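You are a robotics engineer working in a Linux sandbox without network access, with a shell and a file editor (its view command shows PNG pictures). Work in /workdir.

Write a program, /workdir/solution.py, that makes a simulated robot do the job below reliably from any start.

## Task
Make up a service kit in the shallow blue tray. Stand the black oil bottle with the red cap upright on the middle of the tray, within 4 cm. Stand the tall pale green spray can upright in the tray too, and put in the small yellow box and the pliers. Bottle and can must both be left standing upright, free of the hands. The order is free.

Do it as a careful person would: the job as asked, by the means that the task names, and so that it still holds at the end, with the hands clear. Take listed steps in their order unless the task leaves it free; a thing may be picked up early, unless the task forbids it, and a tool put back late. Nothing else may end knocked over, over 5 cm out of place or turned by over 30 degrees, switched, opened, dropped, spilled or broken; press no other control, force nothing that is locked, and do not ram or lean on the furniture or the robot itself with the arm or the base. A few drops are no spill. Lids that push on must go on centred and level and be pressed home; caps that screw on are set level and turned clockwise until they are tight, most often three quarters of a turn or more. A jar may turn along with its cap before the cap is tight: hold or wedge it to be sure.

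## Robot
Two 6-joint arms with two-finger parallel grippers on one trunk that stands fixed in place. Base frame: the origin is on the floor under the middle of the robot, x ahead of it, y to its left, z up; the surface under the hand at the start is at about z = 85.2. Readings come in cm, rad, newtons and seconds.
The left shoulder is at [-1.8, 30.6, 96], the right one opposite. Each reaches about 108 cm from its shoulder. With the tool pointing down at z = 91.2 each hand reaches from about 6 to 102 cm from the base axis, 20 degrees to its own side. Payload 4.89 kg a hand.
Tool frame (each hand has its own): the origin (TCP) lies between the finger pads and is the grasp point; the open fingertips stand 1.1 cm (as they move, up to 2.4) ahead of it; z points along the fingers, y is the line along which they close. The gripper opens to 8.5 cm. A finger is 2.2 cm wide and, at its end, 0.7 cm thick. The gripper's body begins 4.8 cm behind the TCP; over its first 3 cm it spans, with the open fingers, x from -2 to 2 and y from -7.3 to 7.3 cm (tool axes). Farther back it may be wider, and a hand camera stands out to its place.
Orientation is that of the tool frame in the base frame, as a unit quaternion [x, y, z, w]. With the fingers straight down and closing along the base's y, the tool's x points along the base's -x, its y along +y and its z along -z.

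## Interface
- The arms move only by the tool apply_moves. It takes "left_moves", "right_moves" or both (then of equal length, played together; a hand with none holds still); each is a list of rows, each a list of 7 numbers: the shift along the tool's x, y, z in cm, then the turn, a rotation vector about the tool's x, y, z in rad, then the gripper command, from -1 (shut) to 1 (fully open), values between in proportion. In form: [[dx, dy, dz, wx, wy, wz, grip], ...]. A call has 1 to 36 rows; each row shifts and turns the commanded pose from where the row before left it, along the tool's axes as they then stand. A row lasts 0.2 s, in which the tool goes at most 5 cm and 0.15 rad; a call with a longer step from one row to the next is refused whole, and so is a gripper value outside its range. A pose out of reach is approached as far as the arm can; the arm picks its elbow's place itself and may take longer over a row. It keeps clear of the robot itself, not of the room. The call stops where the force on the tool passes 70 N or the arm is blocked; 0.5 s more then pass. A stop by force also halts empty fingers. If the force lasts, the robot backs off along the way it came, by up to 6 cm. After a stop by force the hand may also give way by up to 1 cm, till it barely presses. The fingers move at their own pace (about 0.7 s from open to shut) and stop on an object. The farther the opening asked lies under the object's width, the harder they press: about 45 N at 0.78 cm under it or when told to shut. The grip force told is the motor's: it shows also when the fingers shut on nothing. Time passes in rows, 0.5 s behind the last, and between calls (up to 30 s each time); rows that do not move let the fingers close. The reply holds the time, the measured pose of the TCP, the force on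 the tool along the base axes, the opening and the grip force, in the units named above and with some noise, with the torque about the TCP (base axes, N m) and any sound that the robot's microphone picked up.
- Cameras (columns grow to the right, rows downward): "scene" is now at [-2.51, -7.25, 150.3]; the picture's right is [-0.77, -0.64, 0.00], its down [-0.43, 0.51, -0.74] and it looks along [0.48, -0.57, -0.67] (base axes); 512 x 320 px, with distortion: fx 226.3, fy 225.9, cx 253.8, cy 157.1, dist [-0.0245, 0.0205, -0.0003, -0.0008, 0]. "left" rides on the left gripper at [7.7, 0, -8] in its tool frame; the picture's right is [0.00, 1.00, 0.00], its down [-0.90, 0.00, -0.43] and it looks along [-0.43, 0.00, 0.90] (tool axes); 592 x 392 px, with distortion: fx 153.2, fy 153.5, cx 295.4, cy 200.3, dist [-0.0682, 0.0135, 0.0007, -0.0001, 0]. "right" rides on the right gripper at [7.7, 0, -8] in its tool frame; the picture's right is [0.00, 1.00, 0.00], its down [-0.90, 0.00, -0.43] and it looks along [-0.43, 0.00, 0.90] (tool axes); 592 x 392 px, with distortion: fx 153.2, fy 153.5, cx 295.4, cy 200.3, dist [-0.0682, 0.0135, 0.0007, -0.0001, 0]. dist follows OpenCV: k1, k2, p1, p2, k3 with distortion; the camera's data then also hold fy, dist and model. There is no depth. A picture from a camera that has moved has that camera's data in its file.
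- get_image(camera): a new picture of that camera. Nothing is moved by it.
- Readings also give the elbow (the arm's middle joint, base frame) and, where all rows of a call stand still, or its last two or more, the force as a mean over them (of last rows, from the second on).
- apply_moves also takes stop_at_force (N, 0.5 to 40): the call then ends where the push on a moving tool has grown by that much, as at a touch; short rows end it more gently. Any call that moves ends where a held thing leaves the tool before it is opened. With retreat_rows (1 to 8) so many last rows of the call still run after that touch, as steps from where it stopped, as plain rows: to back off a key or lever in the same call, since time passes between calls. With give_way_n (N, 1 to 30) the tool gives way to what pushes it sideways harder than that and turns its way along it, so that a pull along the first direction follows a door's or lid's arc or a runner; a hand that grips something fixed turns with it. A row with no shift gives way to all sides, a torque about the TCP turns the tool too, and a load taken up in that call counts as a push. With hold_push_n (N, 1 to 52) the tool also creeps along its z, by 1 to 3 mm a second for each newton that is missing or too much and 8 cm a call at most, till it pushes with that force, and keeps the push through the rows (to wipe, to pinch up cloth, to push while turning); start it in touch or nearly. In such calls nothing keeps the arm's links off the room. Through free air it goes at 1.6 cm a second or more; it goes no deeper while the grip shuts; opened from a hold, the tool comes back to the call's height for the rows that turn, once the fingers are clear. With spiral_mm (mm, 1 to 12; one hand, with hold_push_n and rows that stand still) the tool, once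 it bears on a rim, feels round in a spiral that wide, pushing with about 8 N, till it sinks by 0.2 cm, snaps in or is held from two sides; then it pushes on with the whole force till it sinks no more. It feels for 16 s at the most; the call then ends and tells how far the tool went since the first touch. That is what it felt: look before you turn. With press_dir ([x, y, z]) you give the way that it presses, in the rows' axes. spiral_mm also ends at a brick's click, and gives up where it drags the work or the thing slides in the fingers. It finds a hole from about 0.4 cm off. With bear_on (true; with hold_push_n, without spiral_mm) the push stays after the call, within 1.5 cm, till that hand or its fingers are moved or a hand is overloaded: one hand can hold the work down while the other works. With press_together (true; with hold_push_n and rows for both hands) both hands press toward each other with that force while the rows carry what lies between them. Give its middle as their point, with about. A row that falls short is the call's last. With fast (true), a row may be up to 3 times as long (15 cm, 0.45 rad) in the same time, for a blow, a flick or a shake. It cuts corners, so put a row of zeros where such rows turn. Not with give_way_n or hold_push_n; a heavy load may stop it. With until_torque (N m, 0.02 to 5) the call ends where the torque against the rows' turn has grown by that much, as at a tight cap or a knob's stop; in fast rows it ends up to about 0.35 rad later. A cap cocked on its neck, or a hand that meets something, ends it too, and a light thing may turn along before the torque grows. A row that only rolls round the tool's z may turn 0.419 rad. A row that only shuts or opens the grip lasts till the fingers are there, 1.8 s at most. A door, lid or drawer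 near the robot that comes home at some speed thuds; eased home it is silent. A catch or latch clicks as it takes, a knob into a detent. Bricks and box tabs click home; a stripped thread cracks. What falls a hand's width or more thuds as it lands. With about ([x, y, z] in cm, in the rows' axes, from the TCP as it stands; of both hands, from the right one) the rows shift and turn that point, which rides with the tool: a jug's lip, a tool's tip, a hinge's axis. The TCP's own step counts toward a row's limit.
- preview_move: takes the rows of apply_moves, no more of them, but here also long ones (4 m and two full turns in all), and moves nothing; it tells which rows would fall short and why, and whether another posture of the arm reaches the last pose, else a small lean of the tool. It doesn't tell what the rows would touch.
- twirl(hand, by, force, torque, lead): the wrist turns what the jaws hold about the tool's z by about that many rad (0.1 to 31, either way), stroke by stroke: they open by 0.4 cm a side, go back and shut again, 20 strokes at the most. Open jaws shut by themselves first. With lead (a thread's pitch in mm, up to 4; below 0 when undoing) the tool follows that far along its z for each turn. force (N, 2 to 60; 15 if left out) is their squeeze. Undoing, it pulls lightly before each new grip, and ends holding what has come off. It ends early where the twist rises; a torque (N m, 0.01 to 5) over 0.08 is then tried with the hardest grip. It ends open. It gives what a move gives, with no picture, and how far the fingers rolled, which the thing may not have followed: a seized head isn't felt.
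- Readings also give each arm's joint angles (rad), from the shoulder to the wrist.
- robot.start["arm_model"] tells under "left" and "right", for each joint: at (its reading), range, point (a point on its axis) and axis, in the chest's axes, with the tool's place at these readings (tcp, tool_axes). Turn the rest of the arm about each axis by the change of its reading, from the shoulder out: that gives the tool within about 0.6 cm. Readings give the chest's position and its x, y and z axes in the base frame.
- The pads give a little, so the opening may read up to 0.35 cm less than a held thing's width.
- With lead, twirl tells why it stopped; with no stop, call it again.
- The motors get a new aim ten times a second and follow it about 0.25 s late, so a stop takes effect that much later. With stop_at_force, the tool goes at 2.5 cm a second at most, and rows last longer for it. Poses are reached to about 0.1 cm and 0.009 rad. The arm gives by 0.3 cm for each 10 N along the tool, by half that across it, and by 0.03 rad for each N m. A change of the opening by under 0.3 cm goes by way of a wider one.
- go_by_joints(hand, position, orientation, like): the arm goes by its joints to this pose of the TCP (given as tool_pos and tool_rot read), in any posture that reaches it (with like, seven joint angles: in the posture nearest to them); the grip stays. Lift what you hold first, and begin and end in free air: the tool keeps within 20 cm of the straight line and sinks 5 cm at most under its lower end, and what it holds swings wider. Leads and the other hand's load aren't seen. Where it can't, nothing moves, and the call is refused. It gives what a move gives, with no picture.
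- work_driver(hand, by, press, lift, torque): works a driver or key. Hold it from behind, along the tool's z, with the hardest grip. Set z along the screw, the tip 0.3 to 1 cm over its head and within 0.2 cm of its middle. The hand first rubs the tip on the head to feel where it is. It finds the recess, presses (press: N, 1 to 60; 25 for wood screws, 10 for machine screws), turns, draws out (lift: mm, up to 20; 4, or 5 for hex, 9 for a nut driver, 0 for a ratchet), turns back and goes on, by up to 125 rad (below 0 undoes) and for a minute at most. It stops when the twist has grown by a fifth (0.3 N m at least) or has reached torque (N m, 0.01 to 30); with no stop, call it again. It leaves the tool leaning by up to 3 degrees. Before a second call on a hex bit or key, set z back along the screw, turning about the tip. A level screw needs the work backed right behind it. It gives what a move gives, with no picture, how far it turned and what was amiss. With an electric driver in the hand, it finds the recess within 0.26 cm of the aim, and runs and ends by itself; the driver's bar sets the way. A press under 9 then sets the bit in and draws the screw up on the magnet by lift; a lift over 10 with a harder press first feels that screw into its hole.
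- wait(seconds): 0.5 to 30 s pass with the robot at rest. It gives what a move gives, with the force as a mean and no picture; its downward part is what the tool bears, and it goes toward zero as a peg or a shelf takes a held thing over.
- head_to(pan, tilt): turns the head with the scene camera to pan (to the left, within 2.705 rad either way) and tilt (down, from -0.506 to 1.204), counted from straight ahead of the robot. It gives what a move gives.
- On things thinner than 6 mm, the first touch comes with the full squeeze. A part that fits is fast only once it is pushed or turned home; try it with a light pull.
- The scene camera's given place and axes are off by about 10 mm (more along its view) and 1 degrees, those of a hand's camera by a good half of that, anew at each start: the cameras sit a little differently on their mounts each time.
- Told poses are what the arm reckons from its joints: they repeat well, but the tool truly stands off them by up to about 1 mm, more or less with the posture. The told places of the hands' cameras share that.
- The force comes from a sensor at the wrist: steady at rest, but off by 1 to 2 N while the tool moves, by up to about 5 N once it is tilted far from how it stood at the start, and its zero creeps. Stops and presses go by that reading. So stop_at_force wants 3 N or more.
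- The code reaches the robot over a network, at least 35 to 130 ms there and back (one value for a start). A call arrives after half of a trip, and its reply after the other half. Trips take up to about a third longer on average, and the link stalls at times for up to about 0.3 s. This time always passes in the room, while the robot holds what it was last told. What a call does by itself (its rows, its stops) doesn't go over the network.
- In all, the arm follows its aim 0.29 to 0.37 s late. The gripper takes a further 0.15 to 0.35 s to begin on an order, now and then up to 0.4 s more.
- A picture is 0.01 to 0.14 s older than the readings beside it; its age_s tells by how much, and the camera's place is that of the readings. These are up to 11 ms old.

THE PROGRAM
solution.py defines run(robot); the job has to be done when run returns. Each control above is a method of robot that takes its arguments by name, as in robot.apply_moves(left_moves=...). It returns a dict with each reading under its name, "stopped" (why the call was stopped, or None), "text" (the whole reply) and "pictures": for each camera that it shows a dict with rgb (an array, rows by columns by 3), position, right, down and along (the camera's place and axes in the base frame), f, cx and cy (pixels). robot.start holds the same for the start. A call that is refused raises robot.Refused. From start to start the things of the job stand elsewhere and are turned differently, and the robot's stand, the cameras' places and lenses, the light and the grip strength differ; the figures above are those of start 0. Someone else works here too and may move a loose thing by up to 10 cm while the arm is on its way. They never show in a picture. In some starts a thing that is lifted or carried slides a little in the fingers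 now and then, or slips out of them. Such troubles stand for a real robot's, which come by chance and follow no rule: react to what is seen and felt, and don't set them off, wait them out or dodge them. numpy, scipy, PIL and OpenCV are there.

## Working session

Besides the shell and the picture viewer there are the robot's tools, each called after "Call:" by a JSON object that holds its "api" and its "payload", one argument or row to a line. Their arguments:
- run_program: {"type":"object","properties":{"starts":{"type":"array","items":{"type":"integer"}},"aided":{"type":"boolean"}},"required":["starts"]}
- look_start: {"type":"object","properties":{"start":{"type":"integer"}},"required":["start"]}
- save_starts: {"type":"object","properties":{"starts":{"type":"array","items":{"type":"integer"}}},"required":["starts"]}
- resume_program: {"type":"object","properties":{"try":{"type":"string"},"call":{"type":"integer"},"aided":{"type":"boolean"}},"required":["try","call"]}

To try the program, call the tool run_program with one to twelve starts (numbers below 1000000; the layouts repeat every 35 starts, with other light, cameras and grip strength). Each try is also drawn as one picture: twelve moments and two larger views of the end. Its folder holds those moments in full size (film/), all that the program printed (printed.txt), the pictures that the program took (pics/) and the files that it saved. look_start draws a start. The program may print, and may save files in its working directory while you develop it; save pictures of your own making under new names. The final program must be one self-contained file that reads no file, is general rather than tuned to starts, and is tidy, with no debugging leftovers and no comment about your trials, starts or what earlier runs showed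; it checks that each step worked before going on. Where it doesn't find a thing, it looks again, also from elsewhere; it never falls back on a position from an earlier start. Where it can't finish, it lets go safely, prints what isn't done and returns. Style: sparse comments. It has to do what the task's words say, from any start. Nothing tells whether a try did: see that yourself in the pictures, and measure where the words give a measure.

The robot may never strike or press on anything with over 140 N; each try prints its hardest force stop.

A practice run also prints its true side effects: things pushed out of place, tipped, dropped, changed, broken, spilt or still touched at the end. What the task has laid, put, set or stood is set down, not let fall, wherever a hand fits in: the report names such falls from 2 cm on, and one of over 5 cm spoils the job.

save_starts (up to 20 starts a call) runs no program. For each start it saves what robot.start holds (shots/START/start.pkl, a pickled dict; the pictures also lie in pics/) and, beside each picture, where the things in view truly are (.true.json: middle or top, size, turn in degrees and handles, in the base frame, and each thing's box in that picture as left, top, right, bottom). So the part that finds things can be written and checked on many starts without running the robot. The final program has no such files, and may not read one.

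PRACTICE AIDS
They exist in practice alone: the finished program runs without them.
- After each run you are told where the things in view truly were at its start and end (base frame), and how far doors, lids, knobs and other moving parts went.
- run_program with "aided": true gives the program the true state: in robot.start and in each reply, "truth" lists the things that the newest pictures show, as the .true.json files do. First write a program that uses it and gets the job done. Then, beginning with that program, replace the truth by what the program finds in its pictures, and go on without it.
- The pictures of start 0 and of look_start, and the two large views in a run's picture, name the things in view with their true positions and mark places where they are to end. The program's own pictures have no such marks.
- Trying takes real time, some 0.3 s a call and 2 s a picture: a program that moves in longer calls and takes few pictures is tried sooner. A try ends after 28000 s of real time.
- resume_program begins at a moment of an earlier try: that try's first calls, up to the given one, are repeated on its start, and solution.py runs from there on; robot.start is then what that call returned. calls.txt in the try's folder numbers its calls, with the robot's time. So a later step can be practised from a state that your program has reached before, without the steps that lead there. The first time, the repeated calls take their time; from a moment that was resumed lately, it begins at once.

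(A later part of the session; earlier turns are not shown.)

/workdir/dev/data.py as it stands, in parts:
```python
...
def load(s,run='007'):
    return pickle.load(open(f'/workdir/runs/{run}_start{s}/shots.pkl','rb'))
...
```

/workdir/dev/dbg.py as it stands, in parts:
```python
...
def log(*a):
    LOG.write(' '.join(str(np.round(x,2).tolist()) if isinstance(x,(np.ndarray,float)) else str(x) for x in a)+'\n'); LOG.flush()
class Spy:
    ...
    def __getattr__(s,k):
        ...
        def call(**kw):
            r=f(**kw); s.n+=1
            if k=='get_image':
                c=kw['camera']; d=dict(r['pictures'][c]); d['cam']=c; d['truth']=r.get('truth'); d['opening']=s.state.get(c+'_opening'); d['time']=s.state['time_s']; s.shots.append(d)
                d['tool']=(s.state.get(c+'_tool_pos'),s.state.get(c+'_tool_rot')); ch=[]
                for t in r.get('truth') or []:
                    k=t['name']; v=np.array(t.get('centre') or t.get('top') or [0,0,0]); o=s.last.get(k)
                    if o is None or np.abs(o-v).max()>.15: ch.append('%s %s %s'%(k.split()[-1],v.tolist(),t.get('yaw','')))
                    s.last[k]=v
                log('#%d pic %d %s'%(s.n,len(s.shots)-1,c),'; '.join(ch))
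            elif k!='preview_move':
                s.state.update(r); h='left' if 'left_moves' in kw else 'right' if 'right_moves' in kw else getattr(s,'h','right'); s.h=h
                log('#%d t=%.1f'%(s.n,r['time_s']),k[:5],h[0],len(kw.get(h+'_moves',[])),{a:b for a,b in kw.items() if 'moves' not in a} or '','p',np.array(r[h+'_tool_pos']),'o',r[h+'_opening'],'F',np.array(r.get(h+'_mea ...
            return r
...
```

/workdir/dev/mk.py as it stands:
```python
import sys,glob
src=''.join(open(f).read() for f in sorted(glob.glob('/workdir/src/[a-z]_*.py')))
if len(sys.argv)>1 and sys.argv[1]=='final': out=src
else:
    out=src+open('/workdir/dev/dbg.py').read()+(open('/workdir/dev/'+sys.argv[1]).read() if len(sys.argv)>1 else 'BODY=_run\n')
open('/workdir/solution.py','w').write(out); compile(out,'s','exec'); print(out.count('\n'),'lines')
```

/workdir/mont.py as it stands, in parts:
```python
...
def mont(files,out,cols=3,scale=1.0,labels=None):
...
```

Call:
{"api": "run_program", "payload": {
  "starts": [1,9],
  "aided": true
}}

```text
start 1: the program ran to its end; ended at 4 s after 1 calls; force stops 0; side effects: none; picture: runs/009_start1/film.png
truly, at the start (base frame, cm): motor oil bottle middle [50.0, -31.0, 96.3], turned 90.0 degrees; blue tray top [34.0, -53.3, 85.6], turned 92.0 degrees; parts cleaner can middle [66.4, -81.1, 95.7], turned -129.0 degrees; yellow spark plug box middle [33.0, -24.3, 89.4], turned -87.0 degrees; blue parts tray middle [34.0, -53.3, 87.1], turned 92.0 degrees; blue pliers middle [73.0, -55.0, 85.7], turned -180.0 degrees; lid middle [50.0, -31.0, 106.7], turned 90.0 degrees; sliding vice jaw middle [63.0, -24.3, 96.0], slid to 0.8 (shut 0.0, open 8.0); vice handle middle [61.6, -15.0, 86.3],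 turned to 576.0 degrees (shut 0.0, open 5760.0); oily rag middle [59.1, -51.2, 89.5], turned 130.0 degrees; spray button middle [66.4, -81.1, 107.6], slid to -0.0 (shut 0.0, open 0.3); pliers handle middle [71.4, -56.7, 85.7], turned to -0.0 degrees (shut 0.0, open 32.0)
truly, at the end (base frame, cm): motor oil bottle middle [50.0, -31.0, 96.3], turned 90.0 degrees; blue tray top [34.0, -53.3, 85.6], turned 92.0 degrees; parts cleaner can middle [66.4, -81.1, 95.7], turned -129.0 degrees; yellow spark plug box middle [33.0, -24.3, 89.4], turned -87.0 degrees; blue parts tray middle [34.0, -53.3, 87.1], turned 92.0 degrees; blue pliers middle [73.0, -55.0, 85.7], turned -180.0 degrees; lid middle [50.0, -31.0, 106.7], turned 90.0 degrees; oily rag middle [59.1, -51.2, 89.5], turned 130.0 degrees; spray button middle [66.4, -81.1, 107.6], slid to -0.0 (shut 0.0, open 0.3); sliding vice jaw middle [63.0, -24.3, 96.0], slid to 0.8 (shut 0.0, open 8.0); pliers handle middle [71.4, -56.7, 85.7], turned to -0.0 degrees (shut 0.0, open 32.0); vice handle middle [61.6, -15.0, 86.3], turned to 576.0 degrees (shut 0.0, open 5760.0)
truly, parts that move: sliding vice jaw slides from 0 (shut) to 80 (open) mm: 8 at the start, 8 to 8 on the way, 8 at the end; vice handle turns from 0 (shut) to 5760 (open) degrees: 576 at the start, 576 to 576 on the way, 576 at the end; spray button slides from 0 (shut) to 3 (open) mm: -0 at the start, -0 to -0 on the way, -0 at the end; pliers handle turns from 0 (shut) to 32 (open) degrees: -0 at the start, -0 to -0 on the way, -0 at the end
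~~~~~~^^^^^^^^^^^^^^^^^^^^^^^^^^^^^^^^^^^^^^^^^^^^^^^^^^^^^^^^^^^^^^^^^^^^^^^^^^^^^
  File "solution.py", line 1060, in follow
    stopped = self.play(np.c_[steps.p, Rotation.from_matrix(steps.R).as_rotvec()], hand, **options)
  File "solution.py", line 1045, in play
    self.state.update(self.robot.apply_moves(**{f"{hand}_moves": rows}, **options))
                      ~~~~~~~~~~~~~~~~~~~~~~^^^^^^^^^^^^^^^^^^^^^^^^^^^^^^^^^^^^^^
  File "solution.py", line 1382, in call
    if k=='get_image':
       ^
UnboundLocalError: cannot access local variable 'k' where it is not associated with a value

start 9: the program ran to its end; ended at 3 s after 1 calls; force stops 0; side effects: none; picture: runs/009_start9/film.png
truly, at the start (base frame, cm): motor oil bottle middle [34.4, -44.9, 96.3], turned -72.0 degrees; blue tray top [34.3, -74.7, 85.6], turned -88.0 degrees; parts cleaner can middle [55.1, -80.0, 95.7], turned 148.0 degrees; yellow spark plug box middle [32.0, -28.9, 89.4], turned -65.0 degrees; blue parts tray middle [34.3, -74.7, 87.1], turned -88.0 degrees; blue pliers middle [73.0, -60.0, 85.7], turned -180.0 degrees; lid middle [34.4, -44.9, 106.7], turned -72.0 degrees; sliding vice jaw middle [63.0, -29.3, 96.0], slid to 0.8 (shut 0.0, open 8.0); oily rag middle [59.1, -56.2, 89.5], turned 130.0 degrees; spray button middle [55.1, -80.0, 107.6], slid to -0.0 (shut 0.0, open 0.3); vice handle middle [61.6, -20.0, 86.3], turned to 576.0 degrees (shut 0.0, open 5760.0)
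truly, at the end (base frame, cm): motor oil bottle middle [34.4, -44.9, 96.3], turned -72.0 degrees; blue tray top [34.3, -74.7, 85.6], turned -88.0 degrees; parts cleaner can middle [55.1, -80.0, 95.7], turned 148.0 degrees; yellow spark plug box middle [32.0, -28.9, 89.4], turned -65.0 degrees; blue parts tray middle [34.3, -74.7, 87.1], turned -88.0 degrees; blue pliers middle [73.0, -60.0, 85.7], turned -180.0 degrees; lid middle [34.4, -44.9, 106.7], turned -72.0 degrees; sliding vice jaw middle [63.0, -29.3, 96.0], slid to 0.8 (shut 0.0, open 8.0); oily rag middle [59.1, -56.2, 89.5], turned 130.0 degrees; spray button middle [55.1, -80.0, 107.6], slid to -0.0 (shut 0.0, open 0.3)
truly, parts that move: sliding vice jaw slides from 0 (shut) to 80 (open) mm: 8 at the start, 8 to 8 on the way, 8 at the end; spray button slides from 0 (shut) to 3 (open) mm: -0 at the start, -0 to -0 on the way, -0 at the end; vice handle turns from 0 (shut) to 5760 (open) degrees: 576 at the start, 576 to 576 on the way, 576 at the end
~~~~~~^^^^^^^^^^^^^^^^^^^^^^^^^^^^^^^^^^^^^^^^^^^^^^^^^^^^^^^^^^^^^^^^^^^^^^^^^^^^^
  File "solution.py", line 1060, in follow
    stopped = self.play(np.c_[steps.p, Rotation.from_matrix(steps.R).as_rotvec()], hand, **options)
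  File "solution.py", line 1045, in play
    self.state.update(self.robot.apply_moves(**{f"{hand}_moves": rows}, **options))
                      ~~~~~~~~~~~~~~~~~~~~~~^^^^^^^^^^^^^^^^^^^^^^^^^^^^^^^^^^^^^^
  File "solution.py", line 1382, in call
    if k=='get_image':
       ^
UnboundLocalError: cannot access local variable 'k' where it is not associated with a value
```

```bash
cd /workdir && sed -i "s/k=t\['name'\]; v=/nm=t['name']; v=/; s/o=s.last.get(k)/o=s.last.get(nm)/; s/%(k.split()\[-1\],v.tolist()/%(nm.split()[-1],v.tolist()/; s/s.last\[k\]=v/s.last[nm]=v/" dev/dbg.py && grep -n "nm" dev/dbg.py && python dev/mk.py
```

```text
18:                    nm=t['name']; v=np.array(t.get('centre') or t.get('top') or [0,0,0]); o=s.last.get(nm)
19:                    if o is None or np.abs(o-v).max()>.15: ch.append('%s %s %s'%(nm.split()[-1],v.tolist(),t.get('yaw','')))
20:                    s.last[nm]=v
1401 lines
```

Call:
{"api": "run_program", "payload": {
  "starts": [1,9],
  "aided": true
}}

```text
start 1: the program ran to its end; ended at 231 s after 134 calls; force stops 0; side effects: oily rag was pushed out of place; picture: runs/010_start1/film.png
truly, at the start (base frame, cm): motor oil bottle middle [50.0, -31.0, 96.3], turned 90.0 degrees; blue tray top [34.0, -53.3, 85.6], turned 92.0 degrees; parts cleaner can middle [66.4, -81.1, 95.7], turned -129.0 degrees; yellow spark plug box middle [33.0, -24.3, 89.4], turned -87.0 degrees; blue parts tray middle [34.0, -53.3, 87.1], turned 92.0 degrees; blue pliers middle [73.0, -55.0, 85.7], turned -180.0 degrees; lid middle [50.0, -31.0, 106.7], turned 90.0 degrees; sliding vice jaw middle [63.0, -24.3, 96.0], slid to 0.8 (shut 0.0, open 8.0); vice handle middle [61.6, -15.0, 86.3], turned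 to 576.0 degrees (shut 0.0, open 5760.0); oily rag middle [59.1, -51.2, 89.5], turned 130.0 degrees; spray button middle [66.4, -81.1, 107.6], slid to -0.0 (shut 0.0, open 0.3); pliers handle middle [71.4, -56.7, 85.7], turned to -0.0 degrees (shut 0.0, open 32.0)
truly, at the end (base frame, cm): motor oil bottle middle [29.3, -52.3, 96.7], turned 101.0 degrees; blue tray top [29.1, -52.4, 85.6], turned 99.0 degrees; parts cleaner can middle [66.4, -81.1, 95.7], turned -129.0 degrees; yellow spark plug box middle [22.4, -41.4, 89.8], turned -140.0 degrees; blue parts tray middle [29.1, -52.4, 87.1], turned 99.0 degrees; blue pliers middle [33.4, -44.5, 87.9], turned 56.0 degrees; lid middle [29.3, -52.3, 107.1], turned 101.0 degrees; pliers handle middle [32.7, -42.6, 86.5], turned to 3.0 degrees (shut 0.0, open 32.0); oily rag middle [50.3, -46.1, 89.5], turned 34.0 degrees; sliding vice jaw middle [63.0, -24.3, 96.0], slid to 0.8 (shut 0.0, open 8.0)
truly, parts that move: sliding vice jaw slides from 0 (shut) to 80 (open) mm: 8 at the start, 8 to 8 on the way, 8 at the end; vice handle turns from 0 (shut) to 5760 (open) degrees: 576 at the start, 576 to 576 on the way, 576 at the end; spray button slides from 0 (shut) to 3 (open) mm: -0 at the start, -0 to -0 on the way, -0 at the end; pliers handle turns from 0 (shut) to 32 (open) degrees: -0 at the start, -0 to 3 on the way, 3 at the end
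Not done: ['pliers', 'can']

start 9: the program ran to its end; ended at 387 s after 187 calls; force stops 0; side effects: none; picture: runs/010_start9/film.png
truly, at the start (base frame, cm): motor oil bottle middle [34.4, -44.9, 96.3], turned -72.0 degrees; blue tray top [34.3, -74.7, 85.6], turned -88.0 degrees; parts cleaner can middle [55.1, -80.0, 95.7], turned 148.0 degrees; yellow spark plug box middle [32.0, -28.9, 89.4], turned -65.0 degrees; blue parts tray middle [34.3, -74.7, 87.1], turned -88.0 degrees; blue pliers middle [73.0, -60.0, 85.7], turned -180.0 degrees; lid middle [34.4, -44.9, 106.7], turned -72.0 degrees; sliding vice jaw middle [63.0, -29.3, 96.0], slid to 0.8 (shut 0.0, open 8.0); oily rag middle [59.1, -56.2, 89.5], turned 130.0 degrees; spray button middle [55.1, -80.0, 107.6], slid to -0.0 (shut 0.0, open 0.3); vice handle middle [61.6, -20.0, 86.3], turned to 576.0 degrees (shut 0.0, open 5760.0)
truly, at the end (base frame, cm): motor oil bottle middle [34.4, -44.9, 96.3], turned -72.0 degrees; blue tray top [34.3, -74.7, 85.6], turned -88.0 degrees; parts cleaner can middle [55.1, -80.0, 95.7], turned 148.0 degrees; yellow spark plug box middle [37.2, -88.4, 89.8], turned -13.0 degrees; blue parts tray middle [34.3, -74.7, 87.1], turned -88.0 degrees; blue pliers middle [33.7, -62.5, 86.1], turned -140.0 degrees; spray button middle [55.1, -80.0, 107.6], slid to -0.0 (shut 0.0, open 0.3); oily rag middle [59.1, -56.2, 89.5], turned 130.0 degrees; pliers handle middle [33.6, -64.9, 86.1], turned to -0.0 degrees (shut 0.0, open 32.0); lid middle [34.4, -44.9, 106.7], turned -72.0 degrees
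truly, parts that move: sliding vice jaw slides from 0 (shut) to 80 (open) mm: 8 at the start, 8 to 8 on the way, 8 at the end; spray button slides from 0 (shut) to 3 (open) mm: -0 at the start, -0 to -0 on the way, -0 at the end; vice handle turns from 0 (shut) to 5760 (open) degrees: 576 at the start, 576 to 576 on the way, 576 at the end; pliers handle turns from 0 (shut) to 32 (open) degrees: -0 at the start, -0 to -0 on the way, -0 at the end
Not done: ['can', 'bottle']
```

```bash
cd /workdir && cat > dev/lg.sh <<'E'
#!/bin/bash
# usage: lg.sh RUN START [from-call]
awk -v f=${3:-38} '/^#/{n=substr($1,2)+0} n>=f' /workdir/runs/$1_start$2/log.txt | grep -v '^#[0-9]* pic [0-9]* [a-z]* $' | sed "s/apply //; s/{'stop_at_force': \([0-9]*\)}/s\1/; s/, /,/g" | cut -c1-${4:-230}
E
chmod +x dev/lg.sh; dev/lg.sh 010 1 36
```

```text
#36 t=75.8 r 6  p [74.33,-58.46,103.98] o 5.04 F [0.0,0.3,0.4] q1 -0.43  
#38 t=77.9 r 6  p [74.27,-58.51,94.74] o 5.04 F [-0.1,-0.1,-0.1] q1 -0.43  
#39 pic 17 right sheet [115.3,-63.6,85.4] 90.0
refit pliers 1.77 [-0.16,-0.12,0.0] 0.0
#40 t=79.2 r 1  p [74.08,-58.65,94.72] o 5.04 F [0.2,0.2,0.1] q1 -0.44  
#41 t=81.5 r 6 s6 p [74.05,-58.61,91.26] o 5.04 F [-0.4,0.4,0.3] q1 -0.43  
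#42 pic 18 right pliers [70.5,-62.9,85.7] 152.0; handle [68.3,-63.7,85.7] 
#43 t=84.0 r 6 s6 p [74.1,-58.57,88.38] o 5.04 F [-0.4,0.3,1.6] q1 -0.43 stopped in row 6 (right hand): the force on the tool changed by as much as was asked; the commanded pose now lies on the row's line,as far along as the tool 
#44 t=85.2 r 3  p [74.09,-58.57,88.39] o 4.99 F [-0.06,0.25,0.67] q1 -0.43  
#45 t=87.3 r 7  p [74.12,-58.62,95.3] o 5.04 F [-0.8,0.4,0.1] q1 -0.43  
TROUBLE stopped in row 6 (right hand): the force on the tool changed by as much as was asked; the commanded pose now lies on the row's line,as far along as the tool got
things {'tray': [34.05,-53.3,85.2,1.61,0.0],'bottle': [50.07,-30.76,85.2,1.58,0.0],'box': [32.89,-24.22,85.2,1.65,0.0],'can': [66.74,-80.86,85.2,-0.19,0.0],'pliers': [73.91,-58.38,85.2,-0.92,0.0]}
#46 t=90.7 r 13  p [65.3,-58.59,124.84] o 8.52 F [-0.2,0.2,-0.8] q1 -0.49  
#47 pic 19 right pliers [70.4,-63.5,85.7] 150.0; handle [68.1,-64.2,85.7] 
#48 t=96.2 r 23  p [73.89,-64.31,123.67] o 8.52 F [-0.1,0.1,-0.1] q1 -0.52  
options [('pliers',np.float64(1.2),[0.0,-0.3,-0.9])]
#50 t=98.9 r 6  p [69.25,-64.66,113.3] o 5.04 F [-0.5,-0.1,-0.7] q1 -0.44  
#52 t=101.0 r 6  p [69.3,-64.72,103.78] o 5.04 F [-0.9,0.1,-0.4] q1 -0.44  
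TROUBLE moved: tray
things {'tray': [32.43,-54.17,85.2,1.62,0.0],'bottle': [50.07,-30.76,85.2,1.58,0.0],'box': [32.89,-24.22,85.2,1.65,0.0],'can': [66.74,-80.86,85.2,-0.19,0.0],'pliers': [69.54,-66.75,85.2,-1.46,0.0]}
#54 t=105.1 r 14  p [52.71,-53.46,129.47] o 8.52 F [-0.2,0.2,-0.1] q1 -0.52  
#56 t=109.0 r 15  p [39.92,-26.94,129.17] o 8.52 F [-0.3,0.4,-0.5] q1 0.12  
options [('pliers',np.float64(1.2),[0.0,-0.3,-0.9])]
#58 t=113.5 r 15  p [69.32,-64.66,113.06] o 5.04 F [-0.7,0.3,-1.1] q1 -0.44  
TROUBLE moved: tray
things {'tray': [33.03,-54.25,85.2,1.61,0.0],'bottle': [50.07,-30.76,85.2,1.58,0.0],'box': [32.89,-24.22,85.2,1.65,0.0],'can': [66.74,-80.86,85.2,-0.19,0.0],'pliers': [69.54,-66.75,85.2,-1.46,0.0]}
#60 t=116.9 r 12  p [53.38,-55.05,129.32] o 8.52 F [-0.7,-0.1,0.0] q1 -0.51  
#62 t=120.1 r 11  p [33.13,-26.28,132.33] o 8.52 F [-0.5,0.7,-1.4] q1 0.42  
options [('pliers',np.float64(1.2),[0.0,-0.3,-0.9])]
#64 t=124.9 r 17  p [69.29,-64.69,113.16] o 5.04 F [-1.0,0.4,-0.8] q1 -0.44  
#66 t=127.0 r 6  p [69.26,-64.62,103.85] o 4.99 F [-0.9,0.6,-0.2] q1 -0.44  
#68 t=129.1 r 6  p [69.38,-64.7,94.59] o 4.99 F [-0.4,0.4,-1.0] q1 -0.44  
refit pliers 1.95 [-0.01,-0.12,0.0] -0.02
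#70 t=130.2 r 1  p [69.3,-64.77,94.55] o 5.04 F [-0.6,0.3,-1.0] q1 -0.44  
#71 t=132.5 r 6 s6 p [69.44,-66.03,91.21] o 4.99 F [-0.2,0.7,-1.0] q1 -0.46  
#73 t=134.8 r 6 s6 p [69.57,-67.18,87.99] o 4.99 F [-1.2,0.7,-0.7] q1 -0.47  
#74 t=136.6 r 3  p [69.56,-67.19,88.0] o 1.87 F [-1.27,0.16,-0.41] q1 -0.47  
grip pliers 1.87
#75 t=138.3 r 5  p [69.55,-67.17,88.95] o 1.87 F [-0.5,0.2,-3.0] q1 -0.47  
#76 pic 32 right pliers [70.5,-63.0,86.0] 149.0; handle [68.2,-63.7,86.0] 
carry 1.14 [30.54,-43.76,88.4] 8.55
#77 t=140.4 r 6  p [69.56,-67.24,96.93] o 1.87 F [-0.7,0.2,-3.4] q1 -0.47  
#78 pic 33 right pliers [70.6,-64.4,91.6] 157.0; handle [68.4,-64.9,91.9] 
#79 t=145.4 r 21  p [30.52,-43.85,96.94] o 1.87 F [0.0,0.1,-1.1] q1 -0.41  
#80 pic 34 right tray [29.0,-52.4,85.6] 99.0; tray [29.0,-52.4,87.1] 99.0; pliers [34.3,-44.1,92.5] 74.0; handle [33.2,-42.0,92.7] ; rag [50.0,-42.8,89.5] 21.0
#81 t=147.3 r 5  p [30.5,-43.78,90.9] o 1.87 F [-0.9,-0.7,-0.3] q1 -0.4  
#82 pic 35 right pliers [34.8,-43.9,88.7] 71.0; handle [33.7,-41.8,88.6] 
#83 t=149.6 r 19 s4 p [30.54,-43.8,89.82] o 1.87 F [-1.1,-0.5,0.8] q1 -0.4 stopped in row 8 (right hand): the force on the tool changed by as much as was asked; the commanded pose now lies on the row's line,as far along as the too
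down stopped in row 8 (right hand): the force on the tool changed by as much as was asked; the commanded pose now lies on the row's line,as far along as the tool got [-0.0,-0.04,1.42]
#84 t=151.3 r 3  p [30.54,-43.8,89.82] o 3.79 F [-0.9,-0.15,0.43] q1 -0.4  
#85 t=153.4 r 7  p [32.85,-43.01,96.34] o 3.79 F [-0.6,0.1,-0.2] q1 -0.35  
#86 pic 36 right pliers [34.3,-43.9,87.9] 64.0; handle [33.4,-42.2,86.5] 
things {'tray': [29.45,-52.03,85.2,1.73,0.0],'bottle': [50.07,-30.76,85.2,1.58,0.0],'box': [32.89,-24.22,85.2,1.65,0.0],'can': [66.74,-80.86,85.2,-0.19,0.0],'pliers': [30.85,-43.66,85.6,-2.84,0.0]}
#87 t=157.2 r 14  p [36.41,-35.54,129.91] o 8.52 F [-0.6,-0.2,-0.6] q1 -0.16  
#89 t=161.9 r 19  p [52.12,-34.38,129.58] o 8.52 F [-0.2,0.3,0.0] q1 -0.16  
#90 t=166.2 r 18  p [63.35,-44.46,129.21] o 8.52 F [-0.8,0.1,0.0] q1 -0.27  
options [('pliers',np.float64(0.2),[-0.6,-0.2,-0.8]),('box',np.float64(1.3),[0.1,-0.7,-0.7])]
#92 t=171.3 r 13  p [32.47,-19.34,113.01] o 6.43 F [-1.3,0.2,-1.4] q1 0.72  
#94 t=173.2 r 5  p [32.5,-19.3,105.76] o 6.43 F [-1.0,0.3,-1.7] q1 0.72  
#96 t=175.5 r 6  p [32.49,-19.29,96.34] o 6.43 F [-1.0,0.8,-2.0] q1 0.72  
refit box 0.85 [0.05,-0.15,0.0] -0.03
#98 t=176.6 r 1  p [32.65,-19.45,96.33] o 6.43 F [-1.2,0.5,-2.0] q1 0.71  
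#99 t=178.8 r 6 s6 p [32.77,-21.91,93.85] o 6.43 F [-0.9,0.2,-1.8] q1 0.66  
#101 t=181.2 r 6 s6 p [32.95,-24.3,91.38] o 6.43 F [-0.8,-0.4,-2.1] q1 0.61  
#102 t=183.2 r 3  p [33.0,-24.34,91.39] o 3.0 F [-0.65,0.01,-2.13] q1 0.61  
grip box 3.0
#103 t=184.9 r 5  p [32.99,-24.3,92.46] o 3.0 F [-1.0,-0.2,-2.6] q1 0.61  
#104 pic 43 right box [33.0,-24.2,90.5] -87.0
hold box 3.0 (np.float64(0.9180327868852459),np.float64(0.25))
carry 1.96 [22.4,-41.35,91.79] 5.67
#105 t=187.2 r 5  p [33.0,-24.33,97.41] o 3.0 F [-0.5,0.5,-2.9] q1 0.61  
#106 pic 44 right box [33.0,-24.2,95.5] -87.0
hold box 3.0 (np.float64(0.9090909090909091),np.float64(0.25))
#107 t=190.5 r 12  p [22.38,-41.34,97.61] o 3.0 F [-1.1,-0.3,-0.9] q1 -0.05  
#108 pic 45 right box [22.5,-41.3,95.5] -140.0
hold box 3.0 (np.float64(0.7713004484304933),np.float64(0.25))
#109 t=192.2 r 4  p [22.47,-41.36,94.31] o 3.0 F [-1.2,-0.6,-0.4] q1 -0.07  
#110 pic 46 right box [22.5,-41.3,92.2] -140.0
hold box 3.0 (np.float64(0.7793462109955424),np.float64(0.25))
#111 t=195.6 r 19 s4 p [22.47,-41.4,92.01] o 3.0 F [-1.3,-1.0,0.5] q1 -0.07 stopped in row 13 (right hand): the force on the tool changed by as much as was asked; the commanded pose now lies on the row's line,as far along as the t
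down stopped in row 13 (right hand): the force on the tool changed by as much as was asked; the commanded pose now lies on the row's line,as far along as the tool got [0.07,-0.05,0.22]
#112 t=197.7 r 3  p [22.46,-41.4,92.01] o 5.16 F [-1.3,-0.92,-0.13] q1 -0.07  
#113 t=199.7 r 7  p [26.17,-38.23,96.97] o 5.16 F [-1.4,-1.0,-0.5] q1 0.04  
#114 pic 47 right box [22.4,-41.4,89.8] -140.0
things {'tray': [29.28,-52.31,85.2,1.74,0.0],'bottle': [50.07,-30.76,85.2,1.58,0.0],'box': [22.34,-41.31,85.6,0.69,0.0],'can': [66.74,-80.86,85.2,-0.19,0.0],'pliers': [30.85,-43.66,85.6,-2.84,0.0]}
options [('pliers',np.float64(-0.1),[-0.5,-0.1,-0.9]),('can',np.float64(-0.8),[-0.6,-0.7,-0.4]),('bottle',np.float64(0.5),[-0.5,-0.5,-0.7])]
#115 t=205.5 r 17  p [53.52,-27.29,113.23] o 7.27 F [-1.2,-0.8,-1.0] q1 0.22  
#116 t=206.4 r 1  p [53.6,-27.23,111.49] o 7.27 F [-1.4,-0.7,-1.4] q1 0.22  
refit bottle 0.97 [-0.07,-0.03,0.0] 0.0
#118 t=207.5 r 1  p [53.45,-27.23,111.48] o 7.27 F [-1.1,-0.7,-0.5] q1 0.22  
#119 t=209.7 r 6 s6 p [51.71,-29.1,108.93] o 7.27 F [-1.0,-0.8,-0.6] q1 0.2  
#121 t=212.1 r 6 s6 p [50.01,-30.76,106.53] o 7.27 F [-1.2,-0.7,-0.6] q1 0.18  
#122 t=214.0 r 3  p [50.04,-30.81,106.59] o 3.89 F [-1.46,-0.96,0.82] q1 0.18  
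grip bottle 3.89
#123 t=215.7 r 5  p [50.08,-30.75,107.58] o 3.89 F [-1.6,-0.2,-7.0] q1 0.18  
#124 pic 50 right bottle [50.0,-30.7,97.3] 92.0; lid [50.1,-30.8,107.7] 92.0
hold bottle 3.89 (np.float64(0.911195087387813),np.float64(0.5416666666666666))
carry 0.49 [29.32,-52.32,106.99] 4.59
#125 t=217.9 r 4  p [50.11,-30.79,111.58] o 3.89 F [-1.2,-0.7,-7.3] q1 0.18  
#126 pic 51 right bottle [50.1,-30.8,101.3] 92.0; lid [50.1,-30.8,111.7] 92.0
hold bottle 3.89 (np.float64(0.8800947867298579),np.float64(0.5416666666666666))
#127 t=221.6 r 14  p [29.22,-52.3,111.53] o 3.89 F [-0.7,-0.4,-6.9] q1 -0.3  
#128 pic 52 right bottle [29.2,-52.3,101.3] 101.0; pliers [33.4,-44.5,87.9] 56.0; lid [29.2,-52.3,111.7] 101.0; handle [32.7,-42.6,86.5] ; rag [50.3,-46.1,89.5] 34.0
hold bottle 3.89 (np.float64(0.9184447605500237),np.float64(0.5416666666666666))
#129 t=222.8 r 1  p [29.36,-52.24,109.55] o 3.89 F [-1.4,-0.2,-6.5] q1 -0.3  
#130 pic 53 right bottle [29.3,-52.2,99.3] 101.0; lid [29.3,-52.3,109.7] 101.0
hold bottle 3.89 (np.float64(0.9465468306527909),np.float64(0.5625))
#131 t=226.8 r 19 s4 p [29.38,-52.35,107.02] o 3.89 F [-1.4,-0.3,-4.8] q1 -0.3 stopped in row 14 (right hand): the force on the tool changed by as much as was asked; the commanded pose now lies on the row's line,as far along as th
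down stopped in row 14 (right hand): the force on the tool changed by as much as was asked; the commanded pose now lies on the row's line,as far along as the tool got [0.06,-0.03,0.03]
#132 t=228.5 r 3  p [29.38,-52.36,107.03] o 6.19 F [-1.21,-0.53,-1.44] q1 -0.3  
#133 t=230.5 r 7  p [32.27,-48.28,111.96] o 6.19 F [-1.4,-0.7,-1.1] q1 -0.16  
#134 pic 54 right bottle [29.3,-52.3,96.7] 101.0; lid [29.3,-52.3,107.1] 101.0
things {'tray': [29.28,-52.31,85.2,1.74,0.0],'bottle': [29.28,-52.31,85.6,1.74,0.0],'box': [22.34,-41.31,85.6,0.69,0.0],'can': [66.74,-80.86,85.2,-0.19,0.0],'pliers': [30.85,-43.66,85.6,-2.84,0.0]}
options [('can',np.float64(-0.8),[-0.6,-0.7,-0.4])]
TROUBLE no clear way to go on
things {'tray': [29.28,-52.31,85.2,1.74,0.0],'bottle': [29.28,-52.31,85.6,1.74,0.0],'box': [22.34,-41.31,85.6,0.69,0.0],'can': [66.74,-80.86,85.2,-0.19,0.0],'pliers': [30.85,-43.66,85.6,-2.84,0.0]}
options [('can',np.float64(-0.8),[-0.6,-0.7,-0.4])]
TROUBLE no clear way to go on
things {'tray': [29.28,-52.31,85.2,1.74,0.0],'bottle': [29.28,-52.31,85.6,1.74,0.0],'box': [22.34,-41.31,85.6,0.69,0.0],'can': [66.74,-80.86,85.2,-0.19,0.0],'pliers': [30.85,-43.66,85.6,-2.84,0.0]}
options [('can',np.float64(-0.8),[-0.6,-0.7,-0.4])]
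TROUBLE no clear way to go on
things {'tray': [29.28,-52.31,85.2,1.74,0.0],'bottle': [29.28,-52.31,85.6,1.74,0.0],'box': [22.34,-41.31,85.6,0.69,0.0],'can': [66.74,-80.86,85.2,-0.19,0.0],'pliers': [30.85,-43.66,85.6,-2.84,0.0]}
options [('can',np.float64(-0.8),[-0.6,-0.7,-0.4])]
TROUBLE no clear way to go on
things {'tray': [29.28,-52.31,85.2,1.74,0.0],'bottle': [29.28,-52.31,85.6,1.74,0.0],'box': [22.34,-41.31,85.6,0.69,0.0],'can': [66.74,-80.86,85.2,-0.19,0.0],'pliers': [30.85,-43.66,85.6,-2.84,0.0]}
options [('can',np.float64(-0.8),[-0.6,-0.7,-0.4])]
TROUBLE no clear way to go on
things {'tray': [29.28,-52.31,85.2,1.74,0.0],'bottle': [29.28,-52.31,85.6,1.74,0.0],'box': [22.34,-41.31,85.6,0.69,0.0],'can': [66.74,-80.86,85.2,-0.19,0.0],'pliers': [30.85,-43.66,85.6,-2.84,0.0]}
options [('can',np.float64(-0.8),[-0.6,-0.7,-0.4])]
TROUBLE no clear way to go on
things {'tray': [29.28,-52.31,85.2,1.74,0.0],'bottle': [29.28,-52.31,85.6,1.74,0.0],'box': [22.34,-41.31,85.6,0.69,0.0],'can': [66.74,-80.86,85.2,-0.19,0.0],'pliers': [30.85,-43.66,85.6,-2.84,0.0]}
options [('can',np.float64(-0.8),[-0.6,-0.7,-0.4])]
TROUBLE no clear way to go on
things {'tray': [29.28,-52.31,85.2,1.74,0.0],'bottle': [29.28,-52.31,85.6,1.74,0.0],'box': [22.34,-41.31,85.6,0.69,0.0],'can': [66.74,-80.86,85.2,-0.19,0.0],'pliers': [30.85,-43.66,85.6,-2.84,0.0]}
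options [('can',np.float64(-0.8),[-0.6,-0.7,-0.4])]
TROUBLE no clear way to go on
things {'tray': [29.28,-52.31,85.2,1.74,0.0],'bottle': [29.28,-52.31,85.6,1.74,0.0],'box': [22.34,-41.31,85.6,0.69,0.0],'can': [66.74,-80.86,85.2,-0.19,0.0],'pliers': [30.85,-43.66,85.6,-2.84,0.0]}
options [('can',np.float64(-0.8),[-0.6,-0.7,-0.4])]
TROUBLE no clear way to go on
things {'tray': [29.28,-52.31,85.2,1.74,0.0],'bottle': [29.28,-52.31,85.6,1.74,0.0],'box': [22.34,-41.31,85.6,0.69,0.0],'can': [66.74,-80.86,85.2,-0.19,0.0],'pliers': [30.85,-43.66,85.6,-2.84,0.0]}
options [('can',np.float64(-0.8),[-0.6,-0.7,-0.4])]
TROUBLE no clear way to go on
things {'tray': [29.28,-52.31,85.2,1.74,0.0],'bottle': [29.28,-52.31,85.6,1.74,0.0],'box': [22.34,-41.31,85.6,0.69,0.0],'can': [66.74,-80.86,85.2,-0.19,0.0],'pliers': [30.85,-43.66,85.6,-2.84,0.0]}
```

View /workdir/runs/010_start1/film.png

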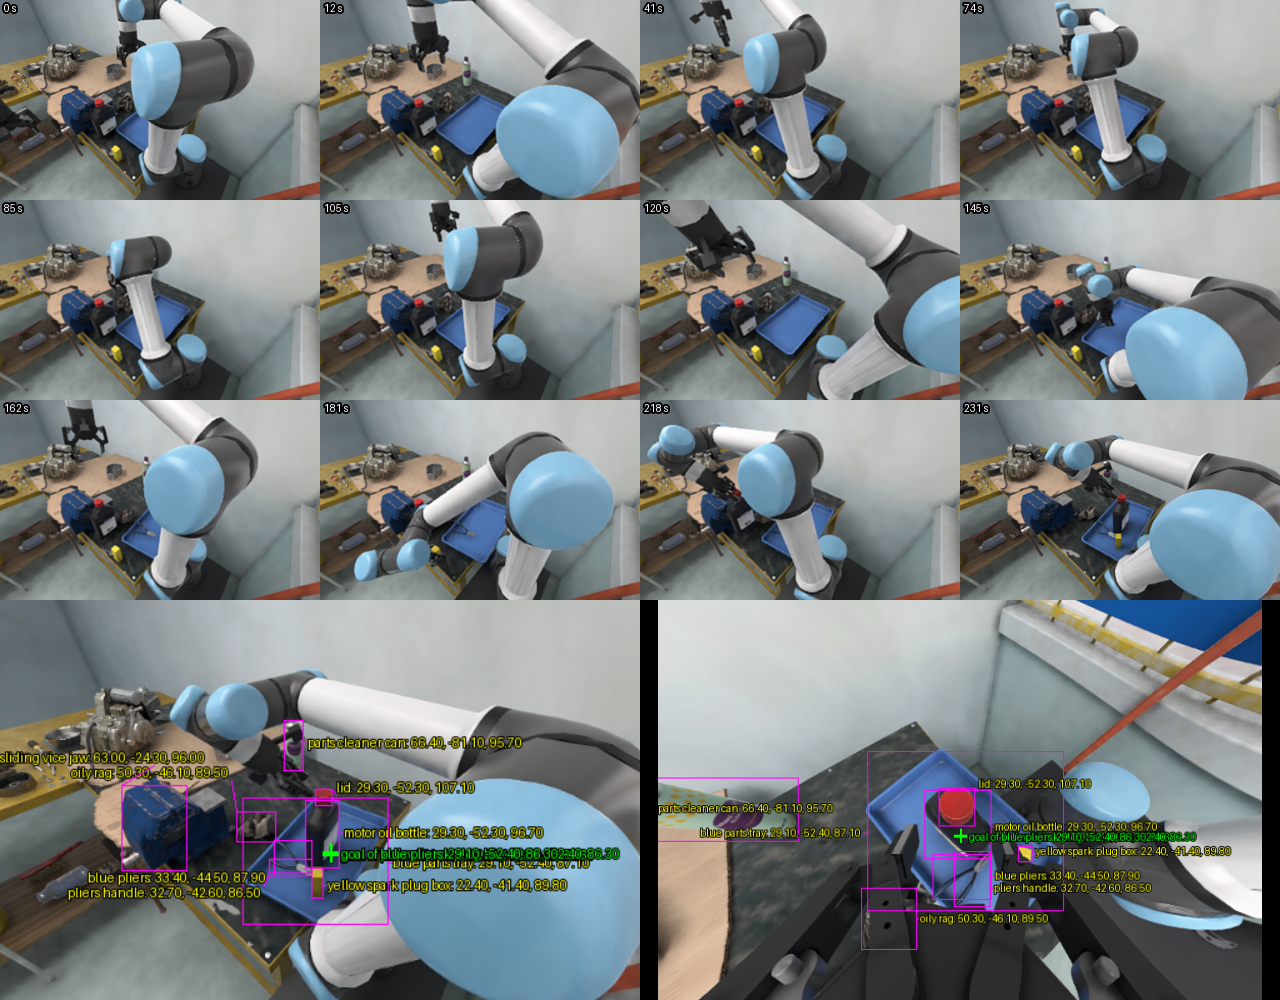

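```bash
cd /workdir && cat > dev/lg.sh <<'E'
#!/bin/bash
# usage: lg.sh RUN START [from-call] [to-call]: everything;   with B=1 only the notes
awk -v f=${3:-34} -v t=${4:-9999} '/^#/{n=substr($1,2)+0} n>=f && n<=t' /workdir/runs/$1_start$2/log.txt | grep -v '^#[0-9]* pic [0-9]* [a-z]* $' | grep -v '^things' | sed "s/apply //; s/{'stop_at_force': \([0-9.]*\)}/s\1/; s/, /,/g; s/np.float64//g; s/stopped in row \([0-9]*\) ([a-z]* hand): the force on the tool changed.*tool got/TOUCH\1/" | ( [ -n "$B" ] && grep -v '^#[0-9]* t=' || cat ) | awk '!seen[$0]++' | cut -c1-200
E
B=1 dev/lg.sh 010 9; python - <<'E'
import pickle,sys,cv2,numpy as np
sys.path.insert(0,'/workdir'); from mont import mont
D=pickle.load(open('/workdir/runs/010_start1/shots.pkl','rb'))
g=lambda i,b=(0,0,592,392),s=1: cv2.resize((255*(D['shots'][i]['rgb'][b[1]:b[3],b[0]:b[2],::-1]/255.)**.7).astype(np.uint8),None,fx=s,fy=s,interpolation=cv2.INTER_CUBIC)
b=(197,120,394,250)
mont([g(17,b,3),g(31,b,3),g(32,b,3),g(33,b,3),g(22),g(25)],'/workdir/v/m.png',3,1,[17,31,32,33,22,25])
E
```

```text
#35 pic 15 right handle [71.4,-61.7,85.7] ; cover [98.7,-77.6,89.0] 128.0; flap [89.8,-34.9,90.9] 90.0
#39 pic 17 right sheet [115.3,-68.6,85.4] 90.0
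refit pliers 1.77 [0.1,-0.14,0.0] -0.01
grip pliers 1.88
#46 pic 19 right pliers [72.9,-60.0,86.7] 180.0; handle [71.3,-61.8,86.7] 
carry 1.15 [37.18,-64.77,88.11] 8.58
#48 pic 20 right pliers [72.9,-60.0,94.8] 180.0; handle [71.3,-61.8,94.7] 
#50 pic 21 right pliers [33.7,-62.3,94.7] -140.0; handle [33.6,-64.7,94.7] 
#52 pic 22 right pliers [33.7,-62.5,88.7] -140.0; handle [33.7,-64.9,88.7] 
down TOUCH14 [-0.0,-0.01,-0.02]
#56 pic 23 right pliers [33.7,-62.5,86.1] -140.0; handle [33.6,-64.9,86.1] 
options [('box',(1.1),[-0.2,-0.1,-1.0])]
refit box 0.78 [-0.16,0.02,0.0] 0.07
grip box 2.6
#69 pic 28 right box [31.7,-28.8,90.4] -56.0
hold box 2.6 ((0.9384336803983703),(0.25))
carry 1.06 [37.22,-87.9,91.8] 8.56
#71 pic 29 right box [31.7,-28.9,96.9] -55.0
hold box 2.6 ((0.7572205943909586),(0.25))
#73 pic 30 right box [37.4,-87.9,96.8] -13.0
hold box 2.6 ((0.7746781115879828),(0.375))
#75 pic 31 right box [37.2,-87.8,90.9] -13.0
hold box 2.6 ((0.7709760273972602),(0.375))
down TOUCH7 [0.01,-0.03,1.64]
#79 pic 32 right box [37.2,-88.4,89.8] -13.0
options [('can',(1.1),[-0.0,-0.8,-0.6])]
refit can 0.51 [-0.05,-0.02,0.0] 0.0
TROUBLE the can isn't where it was
options [('can',(1.1),[-0.1,-0.8,-0.6])]
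refit can 0.51 [0.01,-0.18,0.0] 0.0
refit can 0.51 [0.05,-0.13,0.0] 0.0
refit can 0.52 [0.0,-0.15,0.0] 0.0
refit can 0.51 [0.06,-0.17,0.0] 0.0
refit can 0.52 [0.02,-0.15,0.0] 0.0
refit can 0.52 [0.01,-0.11,0.0] 0.0
options [('can',(1.1),[0.1,-0.8,-0.6])]
refit can 0.51 [-0.0,-0.13,0.0] 0.0
options [('can',(1.1),[0.2,-0.8,-0.6])]
refit can 0.31 [0.1,0.23,0.0] 0.0
refit can 0.52 [-0.27,-0.26,0.0] 0.0
refit can 0.51 [-0.06,-0.15,0.0] 0.0
refit can 0.52 [-0.02,-0.14,0.0] 0.0
refit can 0.51 [0.02,-0.15,0.0] 0.0
refit can 0.51 [0.04,-0.16,0.0] 0.0
```

View /workdir/v/m.png

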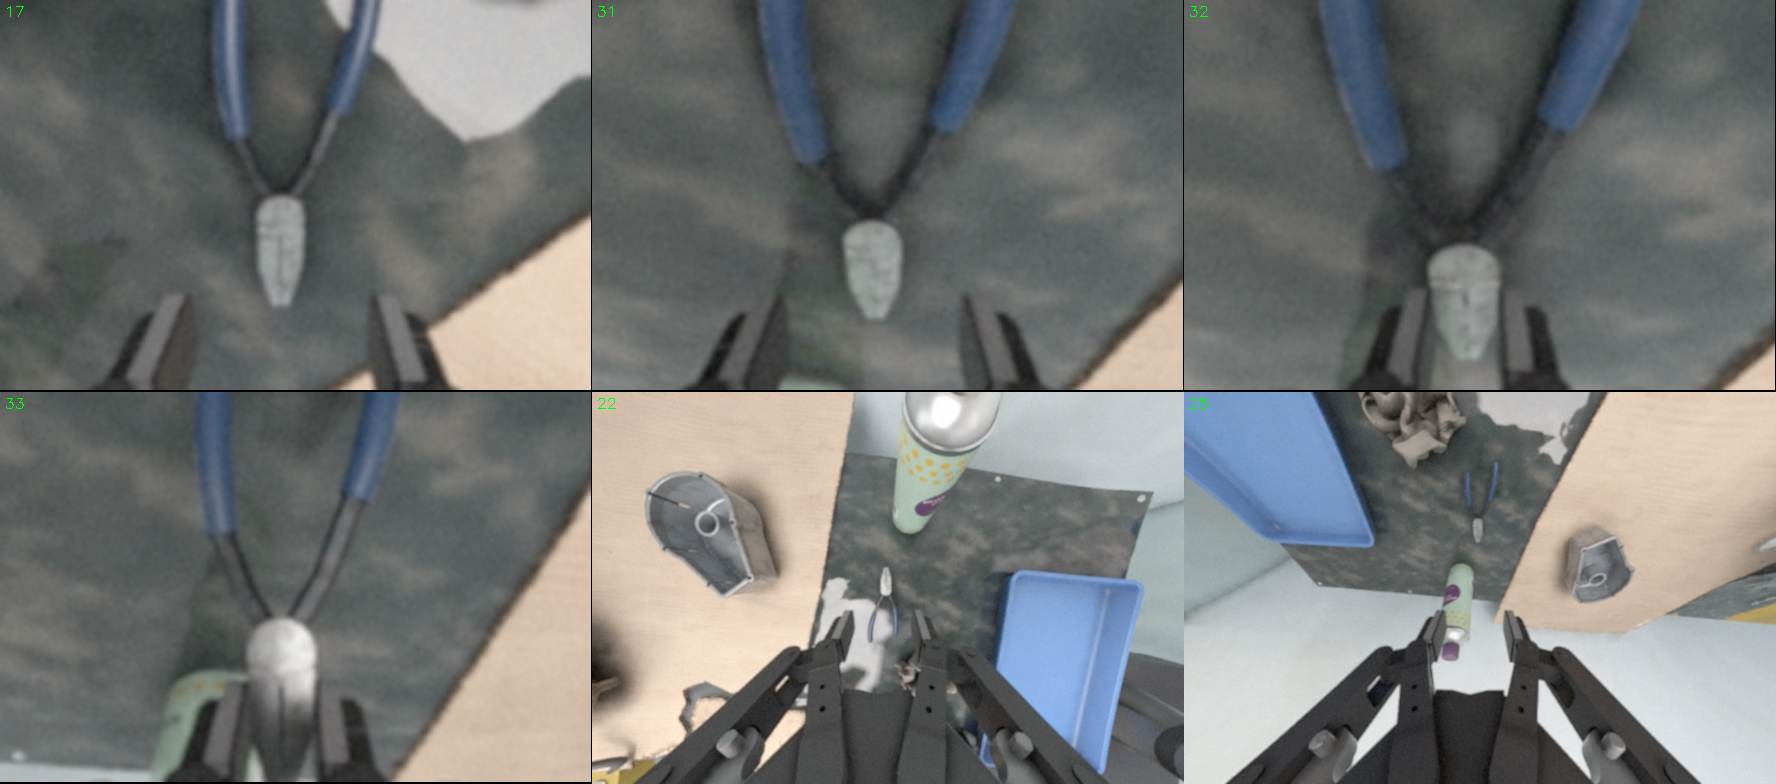

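```bash
cd /workdir && grep -n -B3 "refit can" runs/010_start9/log.txt | head -5; python - <<'E'
import pickle,sys,cv2,numpy as np
sys.path.insert(0,'/workdir'); from mont import mont
D=pickle.load(open('/workdir/runs/010_start1/shots.pkl','rb')); E=pickle.load(open('/workdir/runs/010_start9/shots.pkl','rb'))
g=lambda D,i: (255*(D['shots'][i]['rgb'][...,::-1]/255.)**.8).astype(np.uint8)
mont([g(E,35),g(E,28),g(E,29),g(D,44),g(D,45),g(D,52),g(D,48),g(D,54),g(E,23)],'/workdir/v/m.png',3,1,['9:35','9:28','9:29',44,45,52,48,54,'9:23'])
E
```

```text
99-#81 pic 33 right 
100-#82 t=160.9 apply r 5  p [55.28, -74.24, 106.0] o 8.48 F [-0.2, -2.0, 1.3] q1 -0.51  
101-#83 pic 34 right 
102:refit can 0.51 [-0.05, -0.02, 0.0] 0.0
--
```

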